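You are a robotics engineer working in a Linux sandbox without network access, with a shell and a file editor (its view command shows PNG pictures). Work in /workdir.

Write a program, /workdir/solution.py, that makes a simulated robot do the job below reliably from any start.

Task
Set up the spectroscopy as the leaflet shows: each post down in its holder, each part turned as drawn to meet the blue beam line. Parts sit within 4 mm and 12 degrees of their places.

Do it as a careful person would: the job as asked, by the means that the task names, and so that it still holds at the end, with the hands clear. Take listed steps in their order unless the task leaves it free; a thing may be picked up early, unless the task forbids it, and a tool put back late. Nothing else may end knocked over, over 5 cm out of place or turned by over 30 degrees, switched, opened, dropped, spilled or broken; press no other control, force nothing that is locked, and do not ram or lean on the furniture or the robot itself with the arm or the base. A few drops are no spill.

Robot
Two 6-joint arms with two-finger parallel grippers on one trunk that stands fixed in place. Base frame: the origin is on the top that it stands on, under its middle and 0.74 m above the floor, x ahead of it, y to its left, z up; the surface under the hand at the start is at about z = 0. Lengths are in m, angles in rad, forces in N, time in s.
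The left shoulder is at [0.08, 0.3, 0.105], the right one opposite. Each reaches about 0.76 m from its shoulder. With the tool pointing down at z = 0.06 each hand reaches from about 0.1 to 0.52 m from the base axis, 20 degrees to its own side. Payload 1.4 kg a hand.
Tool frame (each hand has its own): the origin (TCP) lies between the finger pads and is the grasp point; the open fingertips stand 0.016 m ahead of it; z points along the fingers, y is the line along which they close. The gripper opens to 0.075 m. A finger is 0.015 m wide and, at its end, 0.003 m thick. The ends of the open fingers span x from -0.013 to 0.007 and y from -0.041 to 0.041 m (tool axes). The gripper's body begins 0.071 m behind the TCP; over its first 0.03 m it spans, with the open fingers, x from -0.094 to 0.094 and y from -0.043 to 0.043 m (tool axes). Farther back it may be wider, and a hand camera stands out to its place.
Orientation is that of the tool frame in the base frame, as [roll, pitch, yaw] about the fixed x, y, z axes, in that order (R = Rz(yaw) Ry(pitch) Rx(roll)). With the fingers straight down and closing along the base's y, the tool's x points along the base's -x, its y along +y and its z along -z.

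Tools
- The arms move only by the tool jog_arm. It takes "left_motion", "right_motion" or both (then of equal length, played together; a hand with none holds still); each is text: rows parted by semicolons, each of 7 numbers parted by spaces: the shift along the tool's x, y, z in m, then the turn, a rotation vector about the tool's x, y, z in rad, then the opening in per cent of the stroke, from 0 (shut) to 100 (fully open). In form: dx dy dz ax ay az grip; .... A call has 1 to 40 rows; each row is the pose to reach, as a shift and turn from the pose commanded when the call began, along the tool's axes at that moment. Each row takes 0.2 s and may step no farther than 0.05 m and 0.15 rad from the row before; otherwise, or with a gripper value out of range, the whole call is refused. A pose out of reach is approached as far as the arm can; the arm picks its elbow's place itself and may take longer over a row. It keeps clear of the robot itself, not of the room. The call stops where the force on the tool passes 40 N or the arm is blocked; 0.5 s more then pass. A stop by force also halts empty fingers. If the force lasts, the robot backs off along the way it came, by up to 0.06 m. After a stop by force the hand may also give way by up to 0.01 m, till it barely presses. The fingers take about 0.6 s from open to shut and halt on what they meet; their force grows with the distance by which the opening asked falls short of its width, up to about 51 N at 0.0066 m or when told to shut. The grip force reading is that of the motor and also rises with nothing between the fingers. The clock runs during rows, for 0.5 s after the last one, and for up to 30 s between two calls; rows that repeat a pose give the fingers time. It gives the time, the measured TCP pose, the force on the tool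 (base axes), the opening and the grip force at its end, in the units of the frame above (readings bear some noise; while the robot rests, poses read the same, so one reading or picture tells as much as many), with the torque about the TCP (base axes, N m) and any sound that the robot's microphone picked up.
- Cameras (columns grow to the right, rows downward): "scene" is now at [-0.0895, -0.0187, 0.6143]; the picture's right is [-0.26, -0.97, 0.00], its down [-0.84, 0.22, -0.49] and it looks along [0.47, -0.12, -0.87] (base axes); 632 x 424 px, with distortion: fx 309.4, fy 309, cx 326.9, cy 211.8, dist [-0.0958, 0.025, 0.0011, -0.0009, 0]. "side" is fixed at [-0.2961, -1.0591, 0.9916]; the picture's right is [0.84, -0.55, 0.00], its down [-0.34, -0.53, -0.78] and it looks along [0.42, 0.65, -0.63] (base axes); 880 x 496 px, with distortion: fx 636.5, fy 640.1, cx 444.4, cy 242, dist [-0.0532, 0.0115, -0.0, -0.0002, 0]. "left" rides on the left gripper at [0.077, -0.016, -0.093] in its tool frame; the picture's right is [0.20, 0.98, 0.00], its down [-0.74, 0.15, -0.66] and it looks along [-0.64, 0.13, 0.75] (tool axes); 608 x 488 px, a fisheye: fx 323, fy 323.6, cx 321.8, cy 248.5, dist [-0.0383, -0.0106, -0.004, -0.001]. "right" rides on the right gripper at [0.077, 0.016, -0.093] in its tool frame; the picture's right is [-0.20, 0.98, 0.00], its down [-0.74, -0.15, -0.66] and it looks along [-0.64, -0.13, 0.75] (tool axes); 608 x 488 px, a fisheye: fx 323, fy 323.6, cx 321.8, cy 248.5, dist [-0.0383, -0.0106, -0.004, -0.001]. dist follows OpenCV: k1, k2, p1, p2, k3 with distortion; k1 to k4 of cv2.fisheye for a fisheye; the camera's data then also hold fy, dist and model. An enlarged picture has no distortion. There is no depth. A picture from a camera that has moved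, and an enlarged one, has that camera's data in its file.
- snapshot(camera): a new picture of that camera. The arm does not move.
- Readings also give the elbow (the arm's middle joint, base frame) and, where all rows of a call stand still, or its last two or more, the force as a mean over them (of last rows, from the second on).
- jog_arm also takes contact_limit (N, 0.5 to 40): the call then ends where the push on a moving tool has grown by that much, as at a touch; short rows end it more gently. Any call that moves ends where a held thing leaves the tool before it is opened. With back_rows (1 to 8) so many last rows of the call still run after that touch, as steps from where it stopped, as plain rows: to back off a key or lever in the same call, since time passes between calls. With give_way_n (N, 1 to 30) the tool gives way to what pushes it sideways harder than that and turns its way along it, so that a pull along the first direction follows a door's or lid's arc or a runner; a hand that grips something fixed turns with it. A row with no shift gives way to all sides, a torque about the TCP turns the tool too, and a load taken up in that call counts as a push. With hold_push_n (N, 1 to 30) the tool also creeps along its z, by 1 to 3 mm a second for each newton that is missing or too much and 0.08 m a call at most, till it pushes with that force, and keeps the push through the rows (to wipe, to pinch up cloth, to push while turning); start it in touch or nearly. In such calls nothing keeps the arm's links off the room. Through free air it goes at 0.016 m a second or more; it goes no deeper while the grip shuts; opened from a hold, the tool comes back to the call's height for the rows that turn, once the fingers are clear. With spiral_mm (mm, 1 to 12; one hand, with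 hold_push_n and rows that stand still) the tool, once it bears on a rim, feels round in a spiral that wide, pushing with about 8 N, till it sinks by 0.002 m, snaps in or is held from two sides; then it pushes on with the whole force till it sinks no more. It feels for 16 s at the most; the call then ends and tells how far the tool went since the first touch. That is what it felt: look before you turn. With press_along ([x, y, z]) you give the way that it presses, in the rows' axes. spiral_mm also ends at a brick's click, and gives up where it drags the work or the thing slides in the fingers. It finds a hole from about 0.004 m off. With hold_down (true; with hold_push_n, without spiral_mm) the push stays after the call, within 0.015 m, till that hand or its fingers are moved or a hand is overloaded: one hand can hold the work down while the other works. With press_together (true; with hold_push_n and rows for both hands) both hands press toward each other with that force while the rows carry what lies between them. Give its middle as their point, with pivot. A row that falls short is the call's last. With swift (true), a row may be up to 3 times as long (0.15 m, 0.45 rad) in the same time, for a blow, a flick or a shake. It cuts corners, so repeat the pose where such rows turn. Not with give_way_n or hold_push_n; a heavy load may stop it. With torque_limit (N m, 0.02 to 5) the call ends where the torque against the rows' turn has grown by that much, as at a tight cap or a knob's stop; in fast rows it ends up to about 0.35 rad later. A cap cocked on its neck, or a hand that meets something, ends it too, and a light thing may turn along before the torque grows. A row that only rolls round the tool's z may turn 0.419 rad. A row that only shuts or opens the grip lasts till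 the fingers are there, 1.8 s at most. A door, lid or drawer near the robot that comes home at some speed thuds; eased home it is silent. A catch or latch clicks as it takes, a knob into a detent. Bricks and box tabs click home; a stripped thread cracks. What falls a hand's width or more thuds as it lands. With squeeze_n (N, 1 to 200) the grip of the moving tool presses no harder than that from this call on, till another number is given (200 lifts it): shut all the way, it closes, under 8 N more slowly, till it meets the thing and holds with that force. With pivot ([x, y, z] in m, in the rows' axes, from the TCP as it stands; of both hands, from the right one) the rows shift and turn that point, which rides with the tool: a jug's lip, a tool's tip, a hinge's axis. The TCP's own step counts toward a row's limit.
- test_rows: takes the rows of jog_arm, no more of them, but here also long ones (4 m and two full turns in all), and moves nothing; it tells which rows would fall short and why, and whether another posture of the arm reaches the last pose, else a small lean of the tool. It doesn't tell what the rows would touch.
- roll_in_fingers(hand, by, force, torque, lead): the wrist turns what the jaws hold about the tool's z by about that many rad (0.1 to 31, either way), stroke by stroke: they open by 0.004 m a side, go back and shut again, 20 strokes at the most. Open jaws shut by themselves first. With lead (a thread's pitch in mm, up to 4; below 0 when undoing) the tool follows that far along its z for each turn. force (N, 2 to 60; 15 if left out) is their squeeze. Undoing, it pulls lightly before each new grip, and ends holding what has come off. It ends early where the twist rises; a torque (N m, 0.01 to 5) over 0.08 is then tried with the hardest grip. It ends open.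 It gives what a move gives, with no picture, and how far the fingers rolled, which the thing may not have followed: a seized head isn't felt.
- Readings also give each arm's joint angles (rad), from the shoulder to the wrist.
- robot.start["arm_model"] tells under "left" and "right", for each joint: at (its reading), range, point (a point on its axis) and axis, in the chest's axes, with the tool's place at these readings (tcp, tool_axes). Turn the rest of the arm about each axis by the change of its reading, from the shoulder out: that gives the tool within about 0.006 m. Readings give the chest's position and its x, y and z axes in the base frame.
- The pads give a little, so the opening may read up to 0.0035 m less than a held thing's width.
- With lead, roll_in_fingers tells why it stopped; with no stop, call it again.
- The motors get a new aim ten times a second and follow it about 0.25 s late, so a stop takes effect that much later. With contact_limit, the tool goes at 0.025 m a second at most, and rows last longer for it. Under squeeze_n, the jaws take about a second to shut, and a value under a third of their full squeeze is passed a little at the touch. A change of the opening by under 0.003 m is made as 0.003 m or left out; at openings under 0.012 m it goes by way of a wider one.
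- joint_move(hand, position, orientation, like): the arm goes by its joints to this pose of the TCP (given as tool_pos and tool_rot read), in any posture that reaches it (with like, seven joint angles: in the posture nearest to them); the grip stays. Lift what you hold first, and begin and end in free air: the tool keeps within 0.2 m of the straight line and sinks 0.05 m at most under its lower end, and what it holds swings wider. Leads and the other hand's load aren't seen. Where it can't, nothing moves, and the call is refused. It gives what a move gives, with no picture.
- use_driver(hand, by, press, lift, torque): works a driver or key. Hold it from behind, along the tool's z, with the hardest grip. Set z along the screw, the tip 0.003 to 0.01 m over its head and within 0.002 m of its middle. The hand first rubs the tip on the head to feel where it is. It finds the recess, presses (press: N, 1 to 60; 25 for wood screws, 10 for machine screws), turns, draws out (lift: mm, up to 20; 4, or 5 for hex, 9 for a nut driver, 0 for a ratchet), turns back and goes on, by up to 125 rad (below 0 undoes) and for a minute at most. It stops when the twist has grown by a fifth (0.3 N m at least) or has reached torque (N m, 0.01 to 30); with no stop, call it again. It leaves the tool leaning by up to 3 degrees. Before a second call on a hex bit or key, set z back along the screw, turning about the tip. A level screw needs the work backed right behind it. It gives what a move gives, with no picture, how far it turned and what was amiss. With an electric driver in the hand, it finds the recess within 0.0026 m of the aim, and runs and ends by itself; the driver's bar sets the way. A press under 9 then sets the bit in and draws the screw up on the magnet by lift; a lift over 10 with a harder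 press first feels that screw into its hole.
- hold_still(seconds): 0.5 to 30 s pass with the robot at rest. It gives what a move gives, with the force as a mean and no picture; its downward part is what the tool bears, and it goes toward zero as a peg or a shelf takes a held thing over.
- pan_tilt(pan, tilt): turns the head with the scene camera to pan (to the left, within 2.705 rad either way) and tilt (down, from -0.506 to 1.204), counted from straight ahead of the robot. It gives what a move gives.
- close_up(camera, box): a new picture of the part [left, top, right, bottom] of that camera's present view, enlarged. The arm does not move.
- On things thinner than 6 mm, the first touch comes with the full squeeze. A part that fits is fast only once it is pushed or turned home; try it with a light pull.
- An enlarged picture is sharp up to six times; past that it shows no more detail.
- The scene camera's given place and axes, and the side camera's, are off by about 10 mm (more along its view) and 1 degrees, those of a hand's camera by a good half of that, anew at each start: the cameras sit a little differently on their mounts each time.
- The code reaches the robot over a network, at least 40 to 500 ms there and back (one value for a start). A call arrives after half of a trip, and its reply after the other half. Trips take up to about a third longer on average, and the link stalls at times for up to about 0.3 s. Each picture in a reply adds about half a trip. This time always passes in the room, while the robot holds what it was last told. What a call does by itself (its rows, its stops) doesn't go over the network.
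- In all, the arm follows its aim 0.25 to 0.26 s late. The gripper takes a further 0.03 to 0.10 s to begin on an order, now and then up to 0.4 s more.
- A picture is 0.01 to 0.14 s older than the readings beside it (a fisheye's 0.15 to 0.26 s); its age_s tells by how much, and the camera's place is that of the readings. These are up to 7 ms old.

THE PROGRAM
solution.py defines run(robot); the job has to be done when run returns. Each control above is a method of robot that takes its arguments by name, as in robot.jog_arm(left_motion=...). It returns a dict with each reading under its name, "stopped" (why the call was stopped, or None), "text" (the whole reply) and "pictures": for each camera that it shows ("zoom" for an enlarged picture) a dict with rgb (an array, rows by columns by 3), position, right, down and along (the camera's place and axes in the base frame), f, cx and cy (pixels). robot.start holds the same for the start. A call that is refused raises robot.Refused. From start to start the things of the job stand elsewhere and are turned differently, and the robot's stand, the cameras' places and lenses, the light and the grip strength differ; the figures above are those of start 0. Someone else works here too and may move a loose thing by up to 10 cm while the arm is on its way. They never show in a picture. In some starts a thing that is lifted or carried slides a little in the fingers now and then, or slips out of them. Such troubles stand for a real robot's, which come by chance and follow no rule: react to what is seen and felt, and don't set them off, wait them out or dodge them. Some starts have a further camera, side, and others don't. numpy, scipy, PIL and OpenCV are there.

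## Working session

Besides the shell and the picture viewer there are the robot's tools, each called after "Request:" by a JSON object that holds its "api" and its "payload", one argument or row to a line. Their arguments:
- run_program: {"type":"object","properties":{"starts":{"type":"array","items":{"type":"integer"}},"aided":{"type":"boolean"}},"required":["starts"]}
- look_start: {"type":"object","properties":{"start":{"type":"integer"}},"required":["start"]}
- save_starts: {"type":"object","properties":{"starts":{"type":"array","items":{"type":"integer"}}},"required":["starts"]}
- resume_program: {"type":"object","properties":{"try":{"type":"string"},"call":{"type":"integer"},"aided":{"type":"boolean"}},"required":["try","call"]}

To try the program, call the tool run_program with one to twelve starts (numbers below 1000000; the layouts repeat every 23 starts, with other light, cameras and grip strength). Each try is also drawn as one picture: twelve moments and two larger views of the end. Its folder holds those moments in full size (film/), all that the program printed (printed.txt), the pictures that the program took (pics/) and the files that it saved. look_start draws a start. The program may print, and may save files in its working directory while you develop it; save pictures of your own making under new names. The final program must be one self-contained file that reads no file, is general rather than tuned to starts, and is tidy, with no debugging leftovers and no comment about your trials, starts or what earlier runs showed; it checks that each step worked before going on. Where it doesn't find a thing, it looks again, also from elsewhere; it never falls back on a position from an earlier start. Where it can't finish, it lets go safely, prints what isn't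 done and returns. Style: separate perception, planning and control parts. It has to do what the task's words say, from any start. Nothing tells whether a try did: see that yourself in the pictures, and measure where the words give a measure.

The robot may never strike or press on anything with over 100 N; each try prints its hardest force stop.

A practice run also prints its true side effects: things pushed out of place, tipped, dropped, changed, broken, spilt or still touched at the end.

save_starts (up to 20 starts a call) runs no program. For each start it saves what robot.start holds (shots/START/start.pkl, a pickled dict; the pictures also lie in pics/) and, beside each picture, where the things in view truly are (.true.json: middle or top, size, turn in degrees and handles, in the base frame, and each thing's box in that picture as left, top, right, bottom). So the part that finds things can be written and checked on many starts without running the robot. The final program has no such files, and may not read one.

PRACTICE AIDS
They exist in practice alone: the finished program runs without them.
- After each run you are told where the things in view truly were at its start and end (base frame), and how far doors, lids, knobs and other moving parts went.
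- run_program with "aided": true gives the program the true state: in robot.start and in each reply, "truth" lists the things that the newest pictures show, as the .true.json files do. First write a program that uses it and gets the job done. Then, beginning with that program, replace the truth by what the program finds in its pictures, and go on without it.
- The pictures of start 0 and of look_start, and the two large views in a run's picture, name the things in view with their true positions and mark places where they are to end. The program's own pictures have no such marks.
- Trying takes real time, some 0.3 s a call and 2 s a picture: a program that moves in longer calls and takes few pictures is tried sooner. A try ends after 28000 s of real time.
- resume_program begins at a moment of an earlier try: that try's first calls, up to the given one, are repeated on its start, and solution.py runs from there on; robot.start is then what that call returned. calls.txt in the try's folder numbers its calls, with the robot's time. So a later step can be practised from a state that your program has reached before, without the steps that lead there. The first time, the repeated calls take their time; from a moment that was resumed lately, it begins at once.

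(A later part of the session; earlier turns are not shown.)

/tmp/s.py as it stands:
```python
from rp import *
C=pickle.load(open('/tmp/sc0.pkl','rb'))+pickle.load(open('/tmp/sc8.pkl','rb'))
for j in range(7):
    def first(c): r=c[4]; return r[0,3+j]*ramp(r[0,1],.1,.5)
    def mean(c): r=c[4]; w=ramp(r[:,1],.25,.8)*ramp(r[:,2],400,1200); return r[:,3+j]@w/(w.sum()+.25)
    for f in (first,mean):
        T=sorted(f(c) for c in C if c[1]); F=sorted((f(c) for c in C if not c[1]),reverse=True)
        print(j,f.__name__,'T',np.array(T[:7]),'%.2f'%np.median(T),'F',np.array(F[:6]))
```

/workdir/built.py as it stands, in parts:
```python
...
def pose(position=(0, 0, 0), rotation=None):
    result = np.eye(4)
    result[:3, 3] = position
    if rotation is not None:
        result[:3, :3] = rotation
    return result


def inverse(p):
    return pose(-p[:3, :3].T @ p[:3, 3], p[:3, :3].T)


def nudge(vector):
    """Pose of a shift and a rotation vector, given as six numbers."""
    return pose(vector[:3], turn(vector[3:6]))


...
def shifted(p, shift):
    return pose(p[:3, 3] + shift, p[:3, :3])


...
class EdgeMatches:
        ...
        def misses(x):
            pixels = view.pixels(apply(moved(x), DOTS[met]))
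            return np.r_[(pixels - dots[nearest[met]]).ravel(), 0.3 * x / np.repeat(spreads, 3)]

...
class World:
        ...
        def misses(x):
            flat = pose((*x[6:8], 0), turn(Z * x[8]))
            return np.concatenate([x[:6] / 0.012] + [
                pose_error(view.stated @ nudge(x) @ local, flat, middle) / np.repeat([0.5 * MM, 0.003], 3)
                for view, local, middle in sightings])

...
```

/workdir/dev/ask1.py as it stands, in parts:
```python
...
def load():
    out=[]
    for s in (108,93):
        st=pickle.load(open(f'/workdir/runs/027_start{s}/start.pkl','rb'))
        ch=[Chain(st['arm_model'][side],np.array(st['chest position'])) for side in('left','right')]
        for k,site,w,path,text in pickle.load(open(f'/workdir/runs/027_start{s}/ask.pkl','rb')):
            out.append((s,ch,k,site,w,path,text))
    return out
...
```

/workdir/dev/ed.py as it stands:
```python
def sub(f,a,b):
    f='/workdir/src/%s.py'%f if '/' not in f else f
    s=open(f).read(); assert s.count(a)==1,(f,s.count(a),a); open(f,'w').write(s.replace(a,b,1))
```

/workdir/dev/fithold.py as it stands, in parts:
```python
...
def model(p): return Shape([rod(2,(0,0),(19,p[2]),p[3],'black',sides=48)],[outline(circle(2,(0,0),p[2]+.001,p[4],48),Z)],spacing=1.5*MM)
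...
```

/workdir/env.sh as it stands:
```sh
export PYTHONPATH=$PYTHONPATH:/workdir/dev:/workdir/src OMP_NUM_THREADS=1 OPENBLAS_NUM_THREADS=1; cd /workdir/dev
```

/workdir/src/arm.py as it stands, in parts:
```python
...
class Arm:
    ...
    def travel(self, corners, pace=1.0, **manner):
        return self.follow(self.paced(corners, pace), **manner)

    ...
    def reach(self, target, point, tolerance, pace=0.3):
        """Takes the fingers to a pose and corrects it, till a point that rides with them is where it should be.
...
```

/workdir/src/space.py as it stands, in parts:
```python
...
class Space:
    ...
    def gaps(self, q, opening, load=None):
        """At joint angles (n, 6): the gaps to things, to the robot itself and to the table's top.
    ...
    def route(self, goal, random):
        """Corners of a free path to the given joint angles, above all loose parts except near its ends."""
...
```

```bash
cd /workdir; . ./env.sh; cat > j4f.py <<'EOF'
import glob,pickle,numpy as np,re
np.set_printoptions(precision=2,suppress=True,linewidth=200)
for d in sorted(glob.glob('/workdir/runs/0[23][0145]*')):
    try: M=pickle.load(open(d+'/moves.pkl','rb')); w=pickle.load(open(sorted(glob.glob(d+'/world*.pkl'),key=lambda s:int(re.findall(r'world(\d+)',s)[0]))[-1],'rb'))
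    except Exception: continue
    if len(M[0])!=9 or '020' in d or '021' in d or 'start142' in d or 'start87' in d or 'start85' in d: continue
    for k,(side,start,lead,path,leads,q,held,F,wd) in enumerate(M):
        e=(q-path[-1])*1e3
        if len(path)>9 and np.abs(e[3:]).max()>32 and np.abs(e).max()<200 and not held: print(d[-13:],k,side[0],'q',q,'err',e.round().astype(int),'off',(w['models'][side=='right'][0][9:12]*1e3).round().astype(int),round(wd*1e3))
EOF
python j4f.py | head -60
```

```text
s/024_start82 377 r q [-0.03 -0.8   1.85  0.56  1.53 -1.3 ] err [-32   0  -5   5 -36   2] off [-23  33 -21] 47
s/024_start83 9 r q [-0.01 -0.8   1.84  0.57  1.54 -1.24] err [-32 -14  -6  15 -35   8] off [ 22 -32 -16] 75
s/024_start83 164 r q [ 0.57  0.75  0.66  1.48  2.04 -1.36] err [  -8   55 -119   53    6  -19] off [ 22 -32 -16] 14
s/024_start83 193 r q [ 0.02 -0.81  1.86  0.59  1.58 -1.31] err [20 -9  5 42  8 -6] off [ 22 -32 -16] 14
s/024_start86 171 l q [-0.04 -0.81  1.85  0.54  1.54 -1.29] err [-40  -9   5 -11 -33  10] off [-19  15  32] 63
s/024_start89 245 r q [ 1.13 -0.32  2.32  0.06  1.1  -0.2 ] err [  2 -12   0 -33  -4   4] off [ 14   2 -62] 63
s/024_start89 383 r q [-0.05 -0.81  1.86  0.55  1.52 -1.29] err [-46  -8   7  -4 -47  12] off [ 14   2 -62] 47
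s/024_start89 462 l q [ 0.03 -0.81  1.86  0.56  1.6  -1.3 ] err [ 27 -13   7   8  34  -3] off [-22 -57  34] 23
/025_start103 46 r q [ 1.03 -0.59  2.5   0.15  1.16 -0.23] err [  4   0   0 -39   1   8] off [-10   0   3] 63
/025_start103 131 l q [ 1.45 -0.39  2.69 -0.51  1.93  0.14] err [  0   0  -5 -44   3   1] off [-17 -24 -10] 63
/025_start103 363 l q [-0.05 -0.81  1.85  0.56  1.53 -1.3 ] err [-47 -14  -1  13 -43   2] off [-17 -24 -10] 23
/025_start107 479 r q [-0.03 -0.81  1.85  0.55  1.54 -1.29] err [-32  -9   5   2 -33   9] off [-19  -8 -23] 22
/025_start108 52 l q [-0.06 -0.81  1.85  0.55  1.53 -1.29] err [-57 -10   0   1 -43  11] off [-30 -10  32] 38
/025_start108 239 r q [-0.04 -0.8   1.85  0.55  1.53 -1.29] err [-45  -3  -1   0 -41   7] off [-16 -11  32] 49
/025_start108 320 r q [-0.04 -0.81  1.86  0.55  1.53 -1.29] err [-41 -12  11  -3 -38  10] off [-16 -11  32] 22
/025_start112 172 r q [ 1.04 -0.34  2.63 -0.5   0.94 -0.09] err [  2  -1  -4 -35  -3   5] off [ 10   7 -62] 63
/025_start112 324 r q [-0.04 -0.81  1.86  0.55  1.53 -1.29] err [-38 -14   8  -4 -37  13] off [ 10   7 -62] 47
/025_start137 46 l q [ 0.12 -0.9   2.81 -0.04  0.67 -0.23] err [ -3   0  -4 -37  -6  11] off [ 12  17 -29] 62
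s/025_start93 223 l q [1.32 0.77 1.07 1.01 1.41 1.04] err [ -9 -43 -24  61  -6  -7] off [42 21  8] 42
/030_start113 129 l q [-0.05 -0.81  1.84  0.57  1.53 -1.29] err [-50 -10 -10  17 -39   5] off [ 49   8 -13] 48
/030_start113 183 r q [-0.07 -0.82  1.86  0.55  1.51 -1.29] err [-74 -16  11  -5 -60  11] off [14 -6  3] 66
/030_start115 253 l q [-0.03 -0.81  1.85  0.56  1.53 -1.3 ] err [-35 -14  -3   8 -42   0] off [ 27  40 -62] 63
/030_start115 547 r q [ 0.02 -0.79  1.71  0.67  1.59 -1.29] err [-41 -14  14  -9 -39   6] off [-51   1  -8] 43
/030_start115 849 l q [-0.03 -0.81  1.86  0.54  1.53 -1.3 ] err [-28 -12  11  -6 -38   2] off [ 27  40 -62] 24
/030_start116 67 l q [ 0.03 -0.8   1.86  0.55  1.61 -1.3 ] err [34 -5  9  0 38  0] off [46 24  9] 52
/030_start116 518 l q [-0.04 -0.81  1.84  0.56  1.53 -1.29] err [-40  -9 -11   8 -41  12] off [46 24  9] 25
/030_start119 103 l q [ 0.03 -0.81  1.85  0.55  1.61 -1.31] err [ 26  -6   5  -1  37 -10] off [103   7  -5] 66
/030_start119 354 l q [0.17 0.5  1.24 1.29 1.55 1.75] err [ -1 -28 -11  37  -8   6] off [103   7  -5] 26
/030_start119 355 l q [0.17 0.51 1.15 1.4  1.55 1.75] err [-1 -4  3 37  0  3] off [103   7  -5] 26
/030_start130 217 r q [ 0.47 -1.02  2.85  0.09  0.78 -0.22] err [  0   4   3 -40  -2  10] off [-19  -4 -24] 63
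/030_start131 131 l q [-0.05 -0.8   1.86  0.54  1.53 -1.29] err [-46  -4   9  -8 -36   7] off [-25 -10  29] 63
/030_start131 179 l q [-0.05 -0.81  1.85  0.56  1.53 -1.29] err [-50 -14  -2   6 -39  10] off [-25 -10  29] 53
/030_start131 316 r q [-0.06 -0.81  1.84  0.55  1.51 -1.29] err [-64  -5  -6   5 -58  11] off [-17 -10  30] 22
/030_start133 8 r q [-0.04 -0.8   1.85  0.54  1.53 -1.29] err [-38  -3   1 -13 -41  10] off [-26  26 -34] 75
/030_start133 279 r q [-0.04 -0.81  1.86  0.54  1.53 -1.3 ] err [-38 -10  12 -10 -40   4] off [-26  26 -34] 63
/030_start140 312 r q [-0.09  0.39  2.05  1.18  0.23  1.  ] err [  3   6 -14  47 -22 -50] off [ 3 15 83] 63
/031_start138 145 l q [ 0.83 -0.29  2.31  0.01  1.77  0.21] err [ -1   0  -3 -44   4   0] off [ 23  39 -62] 63
/031_start138 182 r q [ 0.75 -0.37  2.65 -0.38  2.36  0.26] err [ -2   7  -9 -41   5  -7] off [-51   0  -5] 63
/031_start154 393 r q [-0.05 -0.81  1.85  0.55  1.52 -1.29] err [-50 -15   3   1 -46   7] off [-14 -14  33] 47
/031_start154 397 l q [-0.18 -0.64  2.36  1.55  1.66 -1.19] err [ -3  -6 -25 132  70  10] off [-31 -10  29] 20
/031_start154 398 l q [-0.17 -0.63  2.37  1.55  1.65 -1.18] err [  3   4 -20 127  63  20] off [-31 -10  29] 21
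/031_start154 399 l q [-0.17 -0.61  2.3   1.38  1.61 -1.19] err [ -14   -7   12 -134  -42  -23] off [-31 -10  29] 20
/031_start158 174 l q [-0.03 -0.81  1.84  0.56  1.54 -1.3 ] err [-33  -6  -9  12 -34   0] off [-21 -56  28] 44
/031_start159 9 l q [-0.04 -0.81  1.86  0.54  1.53 -1.3 ] err [-37  -6   8 -11 -38   2] off [ 47   8 -15] 75
```

```bash
cd /workdir; . ./env.sh; grep -n "limits" ../src/*.py | cut -c1-170; cat > /tmp/e2.py <<'EOF'
from ed import sub
sub('kin','''        """Joint angles for tool poses (..., 4, 4), and how far they stay inside their ranges."""''','''        """Joint angles for tool poses (..., 4, 4), and how far they stay from a stretched or a folded arm."""''')
sub('kin','''        margin = np.minimum(q - self.limits[:, 0], self.limits[:, 1] - q).min(-1)
        margin = np.minimum(margin, 2 * np.hypot(wrist[..., 0], wrist[..., 1]) - 0.07)
''','''        margin = 2 * np.hypot(wrist[..., 0], wrist[..., 1]) - 0.07
''')
sub('calib','''    def solve(self, tools):
        """Joint readings at which the fingers are at these poses, and their margin to the limits."""
        x = self.errors
        return self.chain.solve(inverse(nudge(x[:6])) @ tools @ inverse(nudge(x[12:])), x[6:12])
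''','''    def limits(self, margin=0.0):
        """The lowest and the highest readings. A joint that stands further on than it reads meets its stop sooner."""
        (low, high), offsets = self.chain.limits.T, 1.3 * self.errors[6:12]
        return low - np.minimum(offsets, 0) + margin, high - np.maximum(offsets, 0) - margin

    def solve(self, tools):
        """Joint readings at which the fingers are at these poses, and their margin to the limits."""
        x, (low, high) = self.errors, self.limits()
        q, margin = self.chain.solve(inverse(nudge(x[:6])) @ tools @ inverse(nudge(x[12:])), x[6:12])
        return q, np.minimum(margin, np.minimum(q - low, high - q).min(-1))
''')
sub('arm','''        limits = self.chain.limits
        self.travel(np.clip(self.solve(tools)[0], limits[:, 0] + 0.02, limits[:, 1] - 0.02), 0.3)
''','''        self.travel(np.clip(self.solve(tools)[0], *self.model.limits(0.01)), 0.3)
''')
sub('space','''np.clip(chain.solve(shifted(tool, shift))[0], chain.limits[:, 0] + 0.06, chain.limits[:, 1] - 0.06)''','''np.clip(chain.solve(shifted(tool, shift))[0], *self.arm.model.limits(0.06))''')
sub('space','''        limits, model = self.arm.chain.limits, self.arm.model
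''','''        model = self.arm.model
''')
sub('space','''np.clip(middle, limits[:, 0] + 0.1, limits[:, 1] - 0.1)''','''np.clip(middle, *model.limits(0.1))''')
sub('arm','''            if np.linalg.norm(misses[0]) > 14 * MM or np.linalg.norm(np.sum(misses[1:], axis=0)) > 7 * MM:
''','''            repeated = len(misses) > 1 and misses[-1] @ misses[-2] > 0.3 * misses[-1] @ misses[-1]
            if np.linalg.norm(misses[-1]) > 14 * MM or repeated and np.linalg.norm(np.sum(misses[1:], axis=0)) > 6 * MM:
''')
sub('hands','''            if back:
                arm.travel(scout.space(arm).route(q[-1], scout.random), 0.5)
            if not arm.reach(target @ pose(-Z * back), PAD, 3 * MM if back else 1.2 * MM, 0.25):
''','''            if not (self.approach(arm, target) if back else arm.reach(target, PAD, 1.2 * MM, 0.25)):
''')
sub('hands','''    def pick(self, arm, part, grasp, place, opening):''','''    def approach(self, arm, target):
        """Takes the fingers to just behind a pose; the last stretch, where there is little room, straight on."""
        space, tools = self.scout.space(arm), np.array([target @ pose(-Z * (BACK + k * 13 * MM)) for k in range(4)])
        q, margins = arm.solve(tools)
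        room, own, _ = space.gaps(q, arm.opening)
        usable = np.logical_and.accumulate((margins >= min(margins[0], 0.03)) & (own >= min(own[0], 4 * MM))
                                           & (room >= min(room[0], TIGHT)) & (np.abs(q - q[0]).max(1) < 0.6))
        first = np.argmax(np.minimum(room[usable], 7 * MM))
        arm.travel(space.route(q[first], self.scout.random), 0.5, touching=True)
        tolerance = np.clip(room[0] / 2, 1.2 * MM, 3 * MM)
        return all(arm.reach(tools[number], PAD, tolerance, 0.25) for number in sorted({first, 0}, reverse=True))

    def pick(self, arm, part, grasp, place, opening):''')
sub('hands','''        above, touches = depth + (3 * MM if in_seat else 7 * MM), []
''','''        above, touches, hindered = depth + (3 * MM if in_seat else 7 * MM), [], 0
''')
sub('hands','''            if in_seat and np.hypot(*aside) > 8 * MM:
''','''            hindered += not arrived
            if in_seat and (np.hypot(*aside) > 8 * MM or hindered > 2):
''')
EOF
python /tmp/e2.py; sed -n '/def pick/,/def lift/p' ../src/hands.py; grep -n "chain.solve" ../src/*.py | cut -c1-140
```

```text
../src/arm.py:189:        limits = self.chain.limits
../src/arm.py:190:        self.travel(np.clip(self.solve(tools)[0], limits[:, 0] + 0.02, limits[:, 1] - 0.02), 0.3)
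../src/calib.py:92:        """Joint readings at which the fingers are at these poses, and their margin to the limits."""
../src/goals.py:17:    """How far a part is from a goal, as a share of what is aimed at, which is well inside the task's limits."""
../src/job.py:23:        """Whether a step is met. Once it was, or after many tries, the task's own limits are enough."""
../src/kin.py:14:        self.limits = np.array(model["range"], float)[used]
../src/kin.py:59:        margin = np.minimum(q - self.limits[:, 0], self.limits[:, 1] - q).min(-1)
../src/shape.py:13:    """A box between the given limits in mm, with bevelled edges."""
../src/space.py:76:        return np.clip(chain.solve(shifted(tool, shift))[0], chain.limits[:, 0] + 0.06, chain.limits[:, 1] - 0.06)
../src/space.py:83:        limits, model = self.arm.chain.limits, self.arm.model
../src/space.py:94:            yield ends[0] + [np.clip(middle, limits[:, 0] + 0.1, limits[:, 1] - 0.1)] * (k % 4 != 0) + ends[1][::-1]
    def pick(self, arm, part, grasp, place, opening):
        """Closes the fingers on a part, steering by the hand's camera."""
        scout, planned, name = self.scout, part.pose, part.kind.name
        self.spread(arm, opening)
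        scout.go(arm, self.lookout(arm, part, grasp))
        for shift, back in ((5 * MM, BACK), (1.5 * MM, 0.0)):
            scout.inspect(arm, part, shift)
            part.pose = nearest_twin(part, planned)
            target = part.pose @ grasp.tool
            distance, angle = gap(target, planned @ grasp.tool)
            if distance > 15 * MM or angle > 0.2:
                raise Changed(f"the {name} lies differently than planned for")
            q, margins = arm.solve(np.array([target @ pose(-Z * way) for way in np.linspace(0, BACK, 4)]))
            if margins.min() < 0 or scout.space(arm, [part], place.carriers).gaps(q, opening)[0].min() < 0.5 * MM:
                raise Trouble(f"there is no room for the fingers at the {name}")
            if not arm.permits(q[::-1]):
                raise Barred(f"the arm would come too near the robot at the {name}")
            if not (self.approach(arm, target) if back else arm.reach(target, PAD, 1.2 * MM, 0.25)):
                arm.back_off(BACK / 2)
                raise Barred(f"the hand was held up on its way to the {name}")
        hold = inverse(arm.tool) @ part.pose
        arm.grip(0.0, squeeze_n=part.kind.squeeze)
        trace('closed', arm, part, grasp, target)
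        if abs(arm.width - grasp.width) > 5.5 * MM:
            self.let_go(arm, opening)
            part.information = belief(part.pose, 4 * MM, 0.1)[1]
            raise Trouble(f"the fingers did not close on the {name} as they should")
        arm.take(part, grasp, squared(hold, grasp))
        self.source = place

    def lift(self, arm, place):
../src/arm.py:31:        fine = self.chain.solve(pose(reply[self.side + "_tool_pos"], rotation))[0]
../src/calib.py:99:        q, margin = self.chain.solve(inverse(nudge(x[:6])) @ tools @ inverse(nudge(x[12:])), x[6:12])
../src/space.py:76:        return np.clip(chain.solve(shifted(tool, shift))[0], *self.arm.model.limits(0.06))
```

```bash
cd /workdir; . ./env.sh; python build.py; (JIG=9 SEED=2 timeout 560 python t8.py 0 1 2 3 4 5 6 7 8 9 10 > /tmp/a.txt 2>&1 &) ; JIG=9 SEED=2 timeout 560 python t8.py 11 12 13 14 15 16 17 18 19 20 21 22 > /tmp/b.txt 2>&1; sleep 8; cat /tmp/a.txt /tmp/b.txt | cut -c1-50 | paste - - ; grep UNDONE /tmp/a.txt /tmp/b.txt; cd ..; rm -rf src_bak13; cp -r src src_bak13
```

```text
2980 lines
unused local open_maps _version
L 0 seed 2 transfers 15 7s  mirr crad cube mirr* m	L 1 seed 2 transfers 19 9s  mirr* mirr crad cube m
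L 2 seed 2 transfers 15 5s  mirr crad cube mirr* m	L 3 seed 2 transfers 17 4s  mirr* mirr crad cube m
L 4 seed 2 transfers 17 3s  mirr crad cube mirr* m	L 5 seed 2 transfers 16 6s  mirr* mirr crad cube m
L 6 seed 2 transfers 18 9s  cube* mirr* mirr crad 	L 7 seed 2 transfers 17 5s  mirr* mirr cube mirr* 
L 8 seed 2 transfers 14 3s  mirr crad cube mirr* m	L 9 seed 2 transfers 17 5s  mirr* mirr crad* crad 
L 10 seed 2 transfers 19 8s  mirr* mirr crad cube 	L 11 seed 2 transfers 15 7s  mirr crad cube mirr* 
L 12 seed 2 transfers 17 4s  mirr* mirr crad cube 	L 13 seed 2 transfers 18 4s  mirr* mirr crad cube*
L 14 seed 2 transfers 18 7s  mirr* mirr* mirr crad	L 15 seed 2 transfers 22 28s  mirr* mirr* mirr cra
L 16 seed 2 transfers 20 28s  cell* mirr* mirr cra	L 17 seed 2 transfers 19 11s  mirr* mirr* mirr cra
L 18 seed 2 transfers 18 4s  mirr crad* crad cube 	L 19 seed 2 transfers 16 9s  mirr crad cube mirr* 
L 20 seed 2 transfers 18 4s  mirr* mirr crad mirr*	L 21 seed 2 transfers 16 6s  mirr crad cube mirr* 
L 22 seed 2 transfers 17 5s  mirr* mirr* mirr crad	
```

Request:
{"api": "run_program", "payload": {
  "starts": [141,143,144,145,146,147,149,150]
}}

```text
start 141: the program ran to its end; ended at 2847 s after 1549 calls; force stops 0; side effects: none; picture: runs/032_start141/film.png
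truly, at the start (base frame, m): spectroscopy breadboard middle [0.258, -0.031, 0.028], turned -6.0 degrees; cell cradle middle [0.172, 0.367, 0.036], turned -36.0 degrees; red mirror middle [0.379, 0.365, 0.022], turned 34.0 degrees; cube table middle [0.293, 0.381, 0.035], turned -61.0 degrees; red mirror middle [0.53, -0.429, 0.022], turned 168.0 degrees; green detector middle [0.29, -0.22, 0.053], turned 104.0 degrees; blue collimator middle [0.174, 0.22, 0.046], turned -40.0 degrees; gold waveplate middle [0.476, 0.109, 0.048], turned -93.0 degrees; black iris middle [0.478, -0.114, 0.051], turned -149.0 degrees; red mirror middle [0.512, -0.332, 0.022], turned 58.0 degrees; polarising cube middle [0.44, -0.455, 0.01], turned -107.0 degrees; vapour cell middle [0.201, -0.367, 0.013], turned 31.0 degrees; heater jacket middle [0.401, -0.219, 0.016], turned -3.0 degrees; optics stand middle [0.408, -0.317, 0.013], turned -90.0 degrees; optics stand middle [0.375, 0.235, 0.013], turned -90.0 degrees; cell rest middle [0.29, -0.325, 0.007], turned -90.0 degrees
truly, at the end (base frame, m): spectroscopy breadboard middle [0.258, -0.031, 0.028], turned -6.0 degrees; cell cradle middle [0.223, 0.045, 0.061], turned -7.0 degrees; red mirror middle [0.133, 0.055, 0.074], turned 85.0 degrees; cube table middle [0.307, 0.037, 0.061], turned -6.0 degrees; red mirror middle [0.373, -0.135, 0.074], turned -140.0 degrees; green detector middle [0.3, -0.033, 0.078], turned 174.0 degrees; blue collimator middle [0.132, -0.09, 0.072], turned 84.0 degrees; gold waveplate middle [0.213, -0.098, 0.074], turned -95.0 degrees; black iris middle [0.288, -0.106, 0.076], turned -95.0 degrees; red mirror middle [0.392, 0.048, 0.074], turned -50.0 degrees; polarising cube middle [0.307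, 0.037, 0.101], turned -6.0 degrees; vapour cell middle [0.223, 0.045, 0.101], turned 173.0 degrees; heater jacket middle [0.347, 0.356, 0.018], turned 133.0 degrees; optics stand middle [0.375, 0.235, 0.013], turned -90.0 degrees
the cradle slipped out of the fingers
the jacket slipped out of the fingers
the jacket is not where it was
the jacket is not where it was
the jacket lies differently than planned for
the jacket lies differently than planned for
the jacket lies differently than planned for
the jacket is not where it was
the jacket did not go in
the jacket did not go in
the hand was held up with the jacket
the hand was held up with the jacket
the hand was held up with the jacket
the hand was held up with the jacket
Not done: jacket

start 143: the program ran to its end; ended at 1213 s after 707 calls; force stops 0; side effects: none; picture: runs/032_start143/film.png
truly, at the start (base frame, m): spectroscopy breadboard middle [0.282, 0.063, 0.028], turned -171.0 degrees; cell cradle middle [0.455, 0.335, 0.04], turned -90.0 degrees; red mirror middle [0.238, 0.454, 0.022], turned -36.0 degrees; cube table middle [0.416, 0.443, 0.035], turned 9.0 degrees; red mirror middle [0.209, -0.324, 0.022], turned 164.0 degrees; green detector middle [0.348, -0.39, 0.053], turned -130.0 degrees; blue collimator middle [0.523, 0.369, 0.046], turned 77.0 degrees; gold waveplate middle [0.226, 0.282, 0.048], turned 21.0 degrees; black iris middle [0.333, -0.111, 0.051], turned -165.0 degrees; red mirror middle [0.544, -0.218, 0.022], turned 99.0 degrees; polarising cube middle [0.204, -0.145, 0.01], turned 109.0 degrees; vapour cell middle [0.255, -0.208, 0.02], turned -88.0 degrees; heater jacket middle [0.265, -0.441, 0.016], turned 68.0 degrees; optics stand middle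 [0.375, 0.335, 0.013], turned -90.0 degrees; optics stand middle [0.408, -0.217, 0.013], turned -90.0 degrees; cell rest middle [0.255, -0.208, 0.007], turned -88.0 degrees
truly, at the end (base frame, m): spectroscopy breadboard middle [0.282, 0.063, 0.028], turned -171.0 degrees; cell cradle middle [0.334, -0.002, 0.061], turned -170.0 degrees; red mirror middle [0.172, -0.048, 0.074], turned 144.0 degrees; cube table middle [0.251, -0.015, 0.061], turned -81.0 degrees; red mirror middle [0.425, 0.013, 0.074], turned -81.0 degrees; green detector middle [0.24, 0.054, 0.078], turned 9.0 degrees; blue collimator middle [0.388, 0.153, 0.072], turned -81.0 degrees; gold waveplate middle [0.308, 0.14, 0.074], turned -81.0 degrees; black iris middle [0.233, 0.128, 0.076], turned 99.0 degrees; red mirror middle [0.144, 0.134, 0.074], turned 55.0 degrees; polarising cube middle [0.251, -0.015, 0.101], turned -171.0 degrees; vapour cell middle [0.335, -0.001, 0.102], turned -171.0 degrees; heater jacket middle [0.335, -0.001, 0.103], turned -171.0 degrees
All parts are set up.

start 144: the program ran to its end; ended at 1929 s after 881 calls; force stops 0; side effects: none; picture: runs/032_start144/film.png
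truly, at the start (base frame, m): spectroscopy breadboard middle [0.33, -0.14, 0.028], turned -90.0 degrees; cell cradle middle [0.593, 0.15, 0.036], turned -42.0 degrees; red mirror middle [0.099, 0.141, 0.022], turned 173.0 degrees; cube table middle [0.385, 0.058, 0.035], turned 25.0 degrees; red mirror middle [0.169, -0.389, 0.022], turned -16.0 degrees; green detector middle [0.48, -0.534, 0.053], turned -89.0 degrees; blue collimator middle [0.263, 0.264, 0.046], turned -90.0 degrees; gold waveplate middle [0.134, -0.126, 0.048], turned 162.0 degrees; black iris middle [0.277, -0.341, 0.051], turned -148.0 degrees; red mirror middle [0.262, -0.549, 0.022], turned -71.0 degrees; polarising cube middle [0.439, -0.319, 0.01], turned -130.0 degrees; vapour cell middle [0.607, -0.431, 0.013], turned 10.0 degrees; heater jacket middle [0.422, -0.576, 0.016], turned -75.0 degrees; optics stand middle [0.375, 0.135, 0.013], turned -90.0 degrees; cell rest middle [0.29, -0.425, 0.007], turned -90.0 degrees; optics stand middle [0.408, -0.417, 0.013], turned -90.0 degrees
truly, at the end (base frame, m): spectroscopy breadboard middle [0.33, -0.14, 0.028], turned -90.0 degrees; cell cradle middle [0.402, -0.098, 0.061], turned -91.0 degrees; red mirror middle [0.422, -0.265, 0.074], turned -135.0 degrees; cube table middle [0.402, -0.182, 0.061], turned 0.0 degrees; red mirror middle [0.238, -0.265, 0.074], turned 135.0 degrees; green detector middle [0.333, -0.182, 0.078], turned 90.0 degrees; blue collimator middle [0.258, -0.021, 0.072], turned 0.0 degrees; gold waveplate middle [0.258, -0.102, 0.074], turned 180.0 degrees; black iris middle [0.258, -0.178, 0.076], turned 180.0 degrees; red mirror middle [0.402, -0.007, 0.074], turned 0.0 degrees; polarising cube middle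 [0.402, -0.182, 0.101], turned -90.0 degrees; vapour cell middle [0.404, -0.098, 0.103], turned 90.0 degrees; heater jacket middle [0.404, -0.098, 0.104], turned 90.0 degrees; cell rest middle [0.29, -0.425, 0.007], turned -90.0 degrees; optics stand middle [0.408, -0.417, 0.013], turned -90.0 degrees
All parts are set up.

start 145: the program ran to its end; ended at 1193 s after 726 calls; force stops 0; side effects: none; picture: runs/032_start145/film.png
truly, at the start (base frame, m): spectroscopy breadboard middle [0.33, 0.26, 0.028], turned -90.0 degrees; cell cradle middle [0.6, 0.596, 0.036], turned -63.0 degrees; red mirror middle [0.408, 0.645, 0.022], turned -94.0 degrees; cube table middle [0.138, 0.642, 0.035], turned -2.0 degrees; red mirror middle [0.293, -0.159, 0.022], turned 32.0 degrees; green detector middle [0.413, 0.055, 0.053], turned 38.0 degrees; blue collimator middle [0.396, 0.444, 0.046], turned -179.0 degrees; gold waveplate middle [0.141, 0.431, 0.048], turned 132.0 degrees; black iris middle [0.287, 0.046, 0.051], turned 103.0 degrees; red mirror middle [0.56, -0.038, 0.022], turned 21.0 degrees; polarising cube middle [0.472, 0.203, 0.01], turned 97.0 degrees; vapour cell middle [0.075, 0.154, 0.013], turned 16.0 degrees; heater jacket middle [0.402, -0.14, 0.016], turned 116.0 degrees; spectroscopy leaflet middle [0.616, 0.303, 0.133], turned -94.0 degrees; optics stand middle [0.375, 0.535, 0.013], turned -90.0 degrees; optics stand middle [0.401, -0.017, 0.013], turned -86.0 degrees
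truly, at the end (base frame, m): spectroscopy breadboard middle [0.33, 0.26, 0.028], turned -90.0 degrees; cell cradle middle [0.402, 0.302, 0.061], turned -90.0 degrees; red mirror middle [0.422, 0.136, 0.074], turned -135.0 degrees; cube table middle [0.402, 0.218, 0.061], turned -90.0 degrees; red mirror middle [0.402, 0.393, 0.074], turned 0.0 degrees; green detector middle [0.333, 0.218, 0.078], turned 90.0 degrees; blue collimator middle [0.258, 0.379, 0.072], turned 0.0 degrees; gold waveplate middle [0.258, 0.298, 0.074], turned 0.0 degrees; black iris middle [0.258, 0.222, 0.076], turned -179.0 degrees; red mirror middle [0.238, 0.135, 0.074], turned 135.0 degrees; polarising cube middle [0.402, 0.218, 0.101], turned 90.0 degrees; vapour cell middle [0.403, 0.302, 0.102], turned -90.0 degrees; heater jacket middle [0.403, 0.302, 0.103], turned -90.0 degrees
All parts are set up.

start 146: the program ran to its end; ended at 1126 s after 683 calls; force stops 0; side effects: none; picture: runs/032_start146/film.png
truly, at the start (base frame, m): spectroscopy breadboard middle [0.266, 0.057, 0.028], turned 178.0 degrees; cell cradle middle [0.559, 0.289, 0.036], turned -6.0 degrees; red mirror middle [0.291, 0.383, 0.022], turned 32.0 degrees; cube table middle [0.216, 0.231, 0.035], turned 146.0 degrees; red mirror middle [0.394, -0.321, 0.049], turned -130.0 degrees; green detector middle [0.212, -0.257, 0.053], turned 33.0 degrees; blue collimator middle [0.594, 0.35, 0.046], turned -88.0 degrees; gold waveplate middle [0.143, 0.237, 0.048], turned 46.0 degrees; black iris middle [0.391, -0.435, 0.051], turned -74.0 degrees; red mirror middle [0.532, -0.308, 0.026], turned 76.0 degrees; polarising cube middle [0.313, -0.1, 0.01], turned -11.0 degrees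; vapour cell middle [0.247, -0.144, 0.013], turned 78.0 degrees; heater jacket middle [0.246, -0.473, 0.016], turned 96.0 degrees; optics stand middle [0.375, 0.285, 0.013], turned -90.0 degrees; optics stand middle [0.405, -0.248, 0.013], turned -90.0 degrees; cell rest middle [0.29, -0.275, 0.007], turned -90.0 degrees
truly, at the end (base frame, m): spectroscopy breadboard middle [0.266, 0.057, 0.028], turned 178.0 degrees; cell cradle middle [0.305, -0.017, 0.061], turned -2.0 degrees; red mirror middle [0.145, 0.154, 0.074], turned 43.0 degrees; cube table middle [0.221, -0.013, 0.061], turned -93.0 degrees; red mirror middle [0.396, -0.021, 0.074], turned -92.0 degrees; green detector middle [0.224, 0.056, 0.078], turned -2.0 degrees; blue collimator middle [0.388, 0.124, 0.072], turned -92.0 degrees; gold waveplate middle [0.307, 0.127, 0.074], turned 87.0 degrees; black iris middle [0.231, 0.13, 0.076], turned 88.0 degrees; red mirror middle [0.137, -0.03, 0.074], turned 134.0 degrees; polarising cube middle [0.221, -0.013, 0.101], turned 177.0 degrees; vapour cell middle [0.306, -0.016, 0.102], turned -2.0 degrees; heater jacket middle [0.305, -0.017, 0.103], turned 178.0 degrees; optics stand middle [0.375, 0.285, 0.013], turned -90.0 degrees; cell rest middle [0.29, -0.275, 0.007], turned -90.0 degrees
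All parts are set up.

start 147: the program ran to its end; ended at 1274 s after 781 calls; force stops 0; side effects: none; picture: runs/032_start147/film.png
truly, at the start (base frame, m): spectroscopy breadboard middle [0.294, -0.148, 0.028], turned -81.0 degrees; cell cradle middle [0.6, 0.131, 0.036], turned -17.0 degrees; red mirror middle [0.419, 0.235, 0.022], turned 142.0 degrees; cube table middle [0.252, 0.262, 0.035], turned -32.0 degrees; red mirror middle [0.087, -0.462, 0.022], turned 50.0 degrees; green detector middle [0.335, -0.608, 0.053], turned -16.0 degrees; blue collimator middle [0.184, 0.23, 0.046], turned 143.0 degrees; gold waveplate middle [0.464, 0.001, 0.048], turned 56.0 degrees; black iris middle [0.341, -0.423, 0.051], turned -169.0 degrees; red mirror middle [0.421, -0.517, 0.022], turned 157.0 degrees; polarising cube middle [0.469, -0.219, 0.01], turned -54.0 degrees; vapour cell middle [0.555, -0.439, 0.013], turned 115.0 degrees; heater jacket middle [0.201, -0.402, 0.016], turned -121.0 degrees; optics stand middle [0.375, 0.135, 0.013], turned -90.0 degrees; cell rest middle [0.29, -0.425, 0.007], turned -90.0 degrees; optics stand middle [0.408, -0.417, 0.013], turned -90.0 degrees
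truly, at the end (base frame, m): spectroscopy breadboard middle [0.294, -0.148, 0.028], turned -81.0 degrees; cell cradle middle [0.358, -0.095, 0.061], turned -81.0 degrees; red mirror middle [0.344, -0.005, 0.074], turned 9.0 degrees; cube table middle [0.371, -0.178, 0.061], turned 10.0 degrees; red mirror middle [0.404, -0.257, 0.074], turned -125.0 degrees; green detector middle [0.303, -0.189, 0.078], turned 99.0 degrees; blue collimator middle [0.204, -0.042, 0.072], turned 9.0 degrees; gold waveplate middle [0.216, -0.122, 0.074], turned 10.0 degrees; black iris middle [0.229, -0.197, 0.076], turned -171.0 degrees; red mirror middle [0.222, -0.286, 0.074], turned 144.0 degrees; polarising cube middle [0.372, -0.178, 0.101], turned 100.0 degrees; vapour cell middle [0.359, -0.095, 0.103], turned -81.0 degrees; heater jacket middle [0.359, -0.095, 0.104], turned -81.0 degrees
the mirror lies differently than planned for
All parts are set up.

start 149: the program ran to its end; ended at 1547 s after 760 calls; force stops 0; side effects: none; picture: runs/032_start149/film.png
truly, at the start (base frame, m): spectroscopy breadboard middle [0.296, -0.033, 0.028], turned -3.0 degrees; cell cradle middle [0.168, 0.238, 0.036], turned 36.0 degrees; red mirror middle [0.189, 0.35, 0.022], turned 169.0 degrees; cube table middle [0.397, 0.347, 0.035], turned 166.0 degrees; red mirror middle [0.19, -0.241, 0.022], turned 103.0 degrees; green detector middle [0.476, -0.196, 0.053], turned 58.0 degrees; blue collimator middle [0.571, 0.272, 0.046], turned -67.0 degrees; gold waveplate middle [0.332, 0.13, 0.048], turned 179.0 degrees; black iris middle [0.174, -0.327, 0.051], turned 173.0 degrees; red mirror middle [0.197, -0.46, 0.022], turned 4.0 degrees; polarising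 cube middle [0.534, -0.433, 0.01], turned -9.0 degrees; vapour cell middle [0.36, -0.563, 0.013], turned 96.0 degrees; heater jacket middle [0.366, -0.431, 0.016], turned -15.0 degrees; optics stand middle [0.375, 0.235, 0.013], turned -90.0 degrees; cell rest middle [0.29, -0.325, 0.007], turned -90.0 degrees; optics stand middle [0.408, -0.317, 0.013], turned -90.0 degrees
truly, at the end (base frame, m): spectroscopy breadboard middle [0.296, -0.033, 0.028], turned -3.0 degrees; cell cradle middle [0.258, 0.041, 0.061], turned -3.0 degrees; red mirror middle [0.426, 0.052, 0.074], turned -48.0 degrees; cube table middle [0.342, 0.037, 0.061], turned 176.0 degrees; red mirror middle [0.167, 0.046, 0.074], turned 87.0 degrees; green detector middle [0.338, -0.033, 0.078], turned 177.0 degrees; blue collimator middle [0.173, -0.099, 0.072], turned 87.0 degrees; gold waveplate middle [0.254, -0.103, 0.074], turned -93.0 degrees; black iris middle [0.33, -0.107, 0.076], turned 87.0 degrees; red mirror middle [0.416, -0.131, 0.074], turned -138.0 degrees; polarising cube middle [0.342, 0.036, 0.101], turned -4.0 degrees; vapour cell middle [0.258, 0.043, 0.103], turned 177.0 degrees; heater jacket middle [0.258, 0.043, 0.104], turned 177.0 degrees; cell rest middle [0.29, -0.325, 0.007], turned -90.0 degrees
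the jacket lies differently than planned for
All parts are set up.

start 150: the program ran to its end; ended at 1899 s after 1102 calls; force stops 0; side effects: none; picture: runs/032_start150/film.png
truly, at the start (base frame, m): spectroscopy breadboard middle [0.33, -0.04, 0.028], turned -90.0 degrees; cell cradle middle [0.513, 0.311, 0.036], turned 105.0 degrees; red mirror middle [0.095, 0.111, 0.022], turned 160.0 degrees; cube table middle [0.254, 0.366, 0.035], turned 159.0 degrees; red mirror middle [0.48, -0.178, 0.026], turned 159.0 degrees; green detector middle [0.198, -0.468, 0.053], turned 169.0 degrees; blue collimator middle [0.269, 0.166, 0.046], turned -37.0 degrees; gold waveplate middle [0.171, 0.217, 0.048], turned 15.0 degrees; black iris middle [0.501, -0.314, 0.051], turned 90.0 degrees; red mirror middle [0.458, -0.454, 0.022], turned 154.0 degrees; polarising cube middle [0.596, -0.337, 0.01], turned 106.0 degrees; vapour cell middle [0.113, -0.128, 0.013], turned 47.0 degrees; heater jacket middle [0.334, -0.462, 0.016], turned 128.0 degrees; optics stand middle [0.375, 0.235, 0.013], turned -90.0 degrees; cell rest middle [0.29, -0.325, 0.007], turned -90.0 degrees; optics stand middle [0.408, -0.317, 0.013], turned -90.0 degrees
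truly, at the end (base frame, m): spectroscopy breadboard middle [0.33, -0.04, 0.028], turned -90.0 degrees; cell cradle middle [0.402, 0.002, 0.061], turned 90.0 degrees; red mirror middle [0.402, 0.093, 0.074], turned 1.0 degrees; cube table middle [0.402, -0.082, 0.061], turned 89.0 degrees; red mirror middle [0.422, -0.165, 0.074], turned -134.0 degrees; green detector middle [0.333, -0.082, 0.078], turned 90.0 degrees; blue collimator middle [0.258, 0.079, 0.072], turned 0.0 degrees; gold waveplate middle [0.258, -0.002, 0.074], turned 0.0 degrees; black iris middle [0.258, -0.078, 0.076], turned -180.0 degrees; red mirror middle [0.238, -0.165, 0.074], turned 136.0 degrees; polarising cube middle [0.402, -0.082, 0.101], turned 89.0 degrees; vapour cell middle [0.402, 0.002, 0.101], turned 91.0 degrees; heater jacket middle [0.403, 0.002, 0.103], turned -89.0 degrees; optics stand middle [0.375, 0.235, 0.013], turned -90.0 degrees; cell rest middle [0.29, -0.325, 0.007], turned -90.0 degrees; optics stand middle [0.408, -0.317, 0.013], turned -90.0 degrees
the cube table did not go in
the cube lies differently than planned for
the jacket slipped out of the fingers
the jacket slipped out of the fingers
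the jacket did not go in
the jacket lies differently than planned for
All parts are set up.
```

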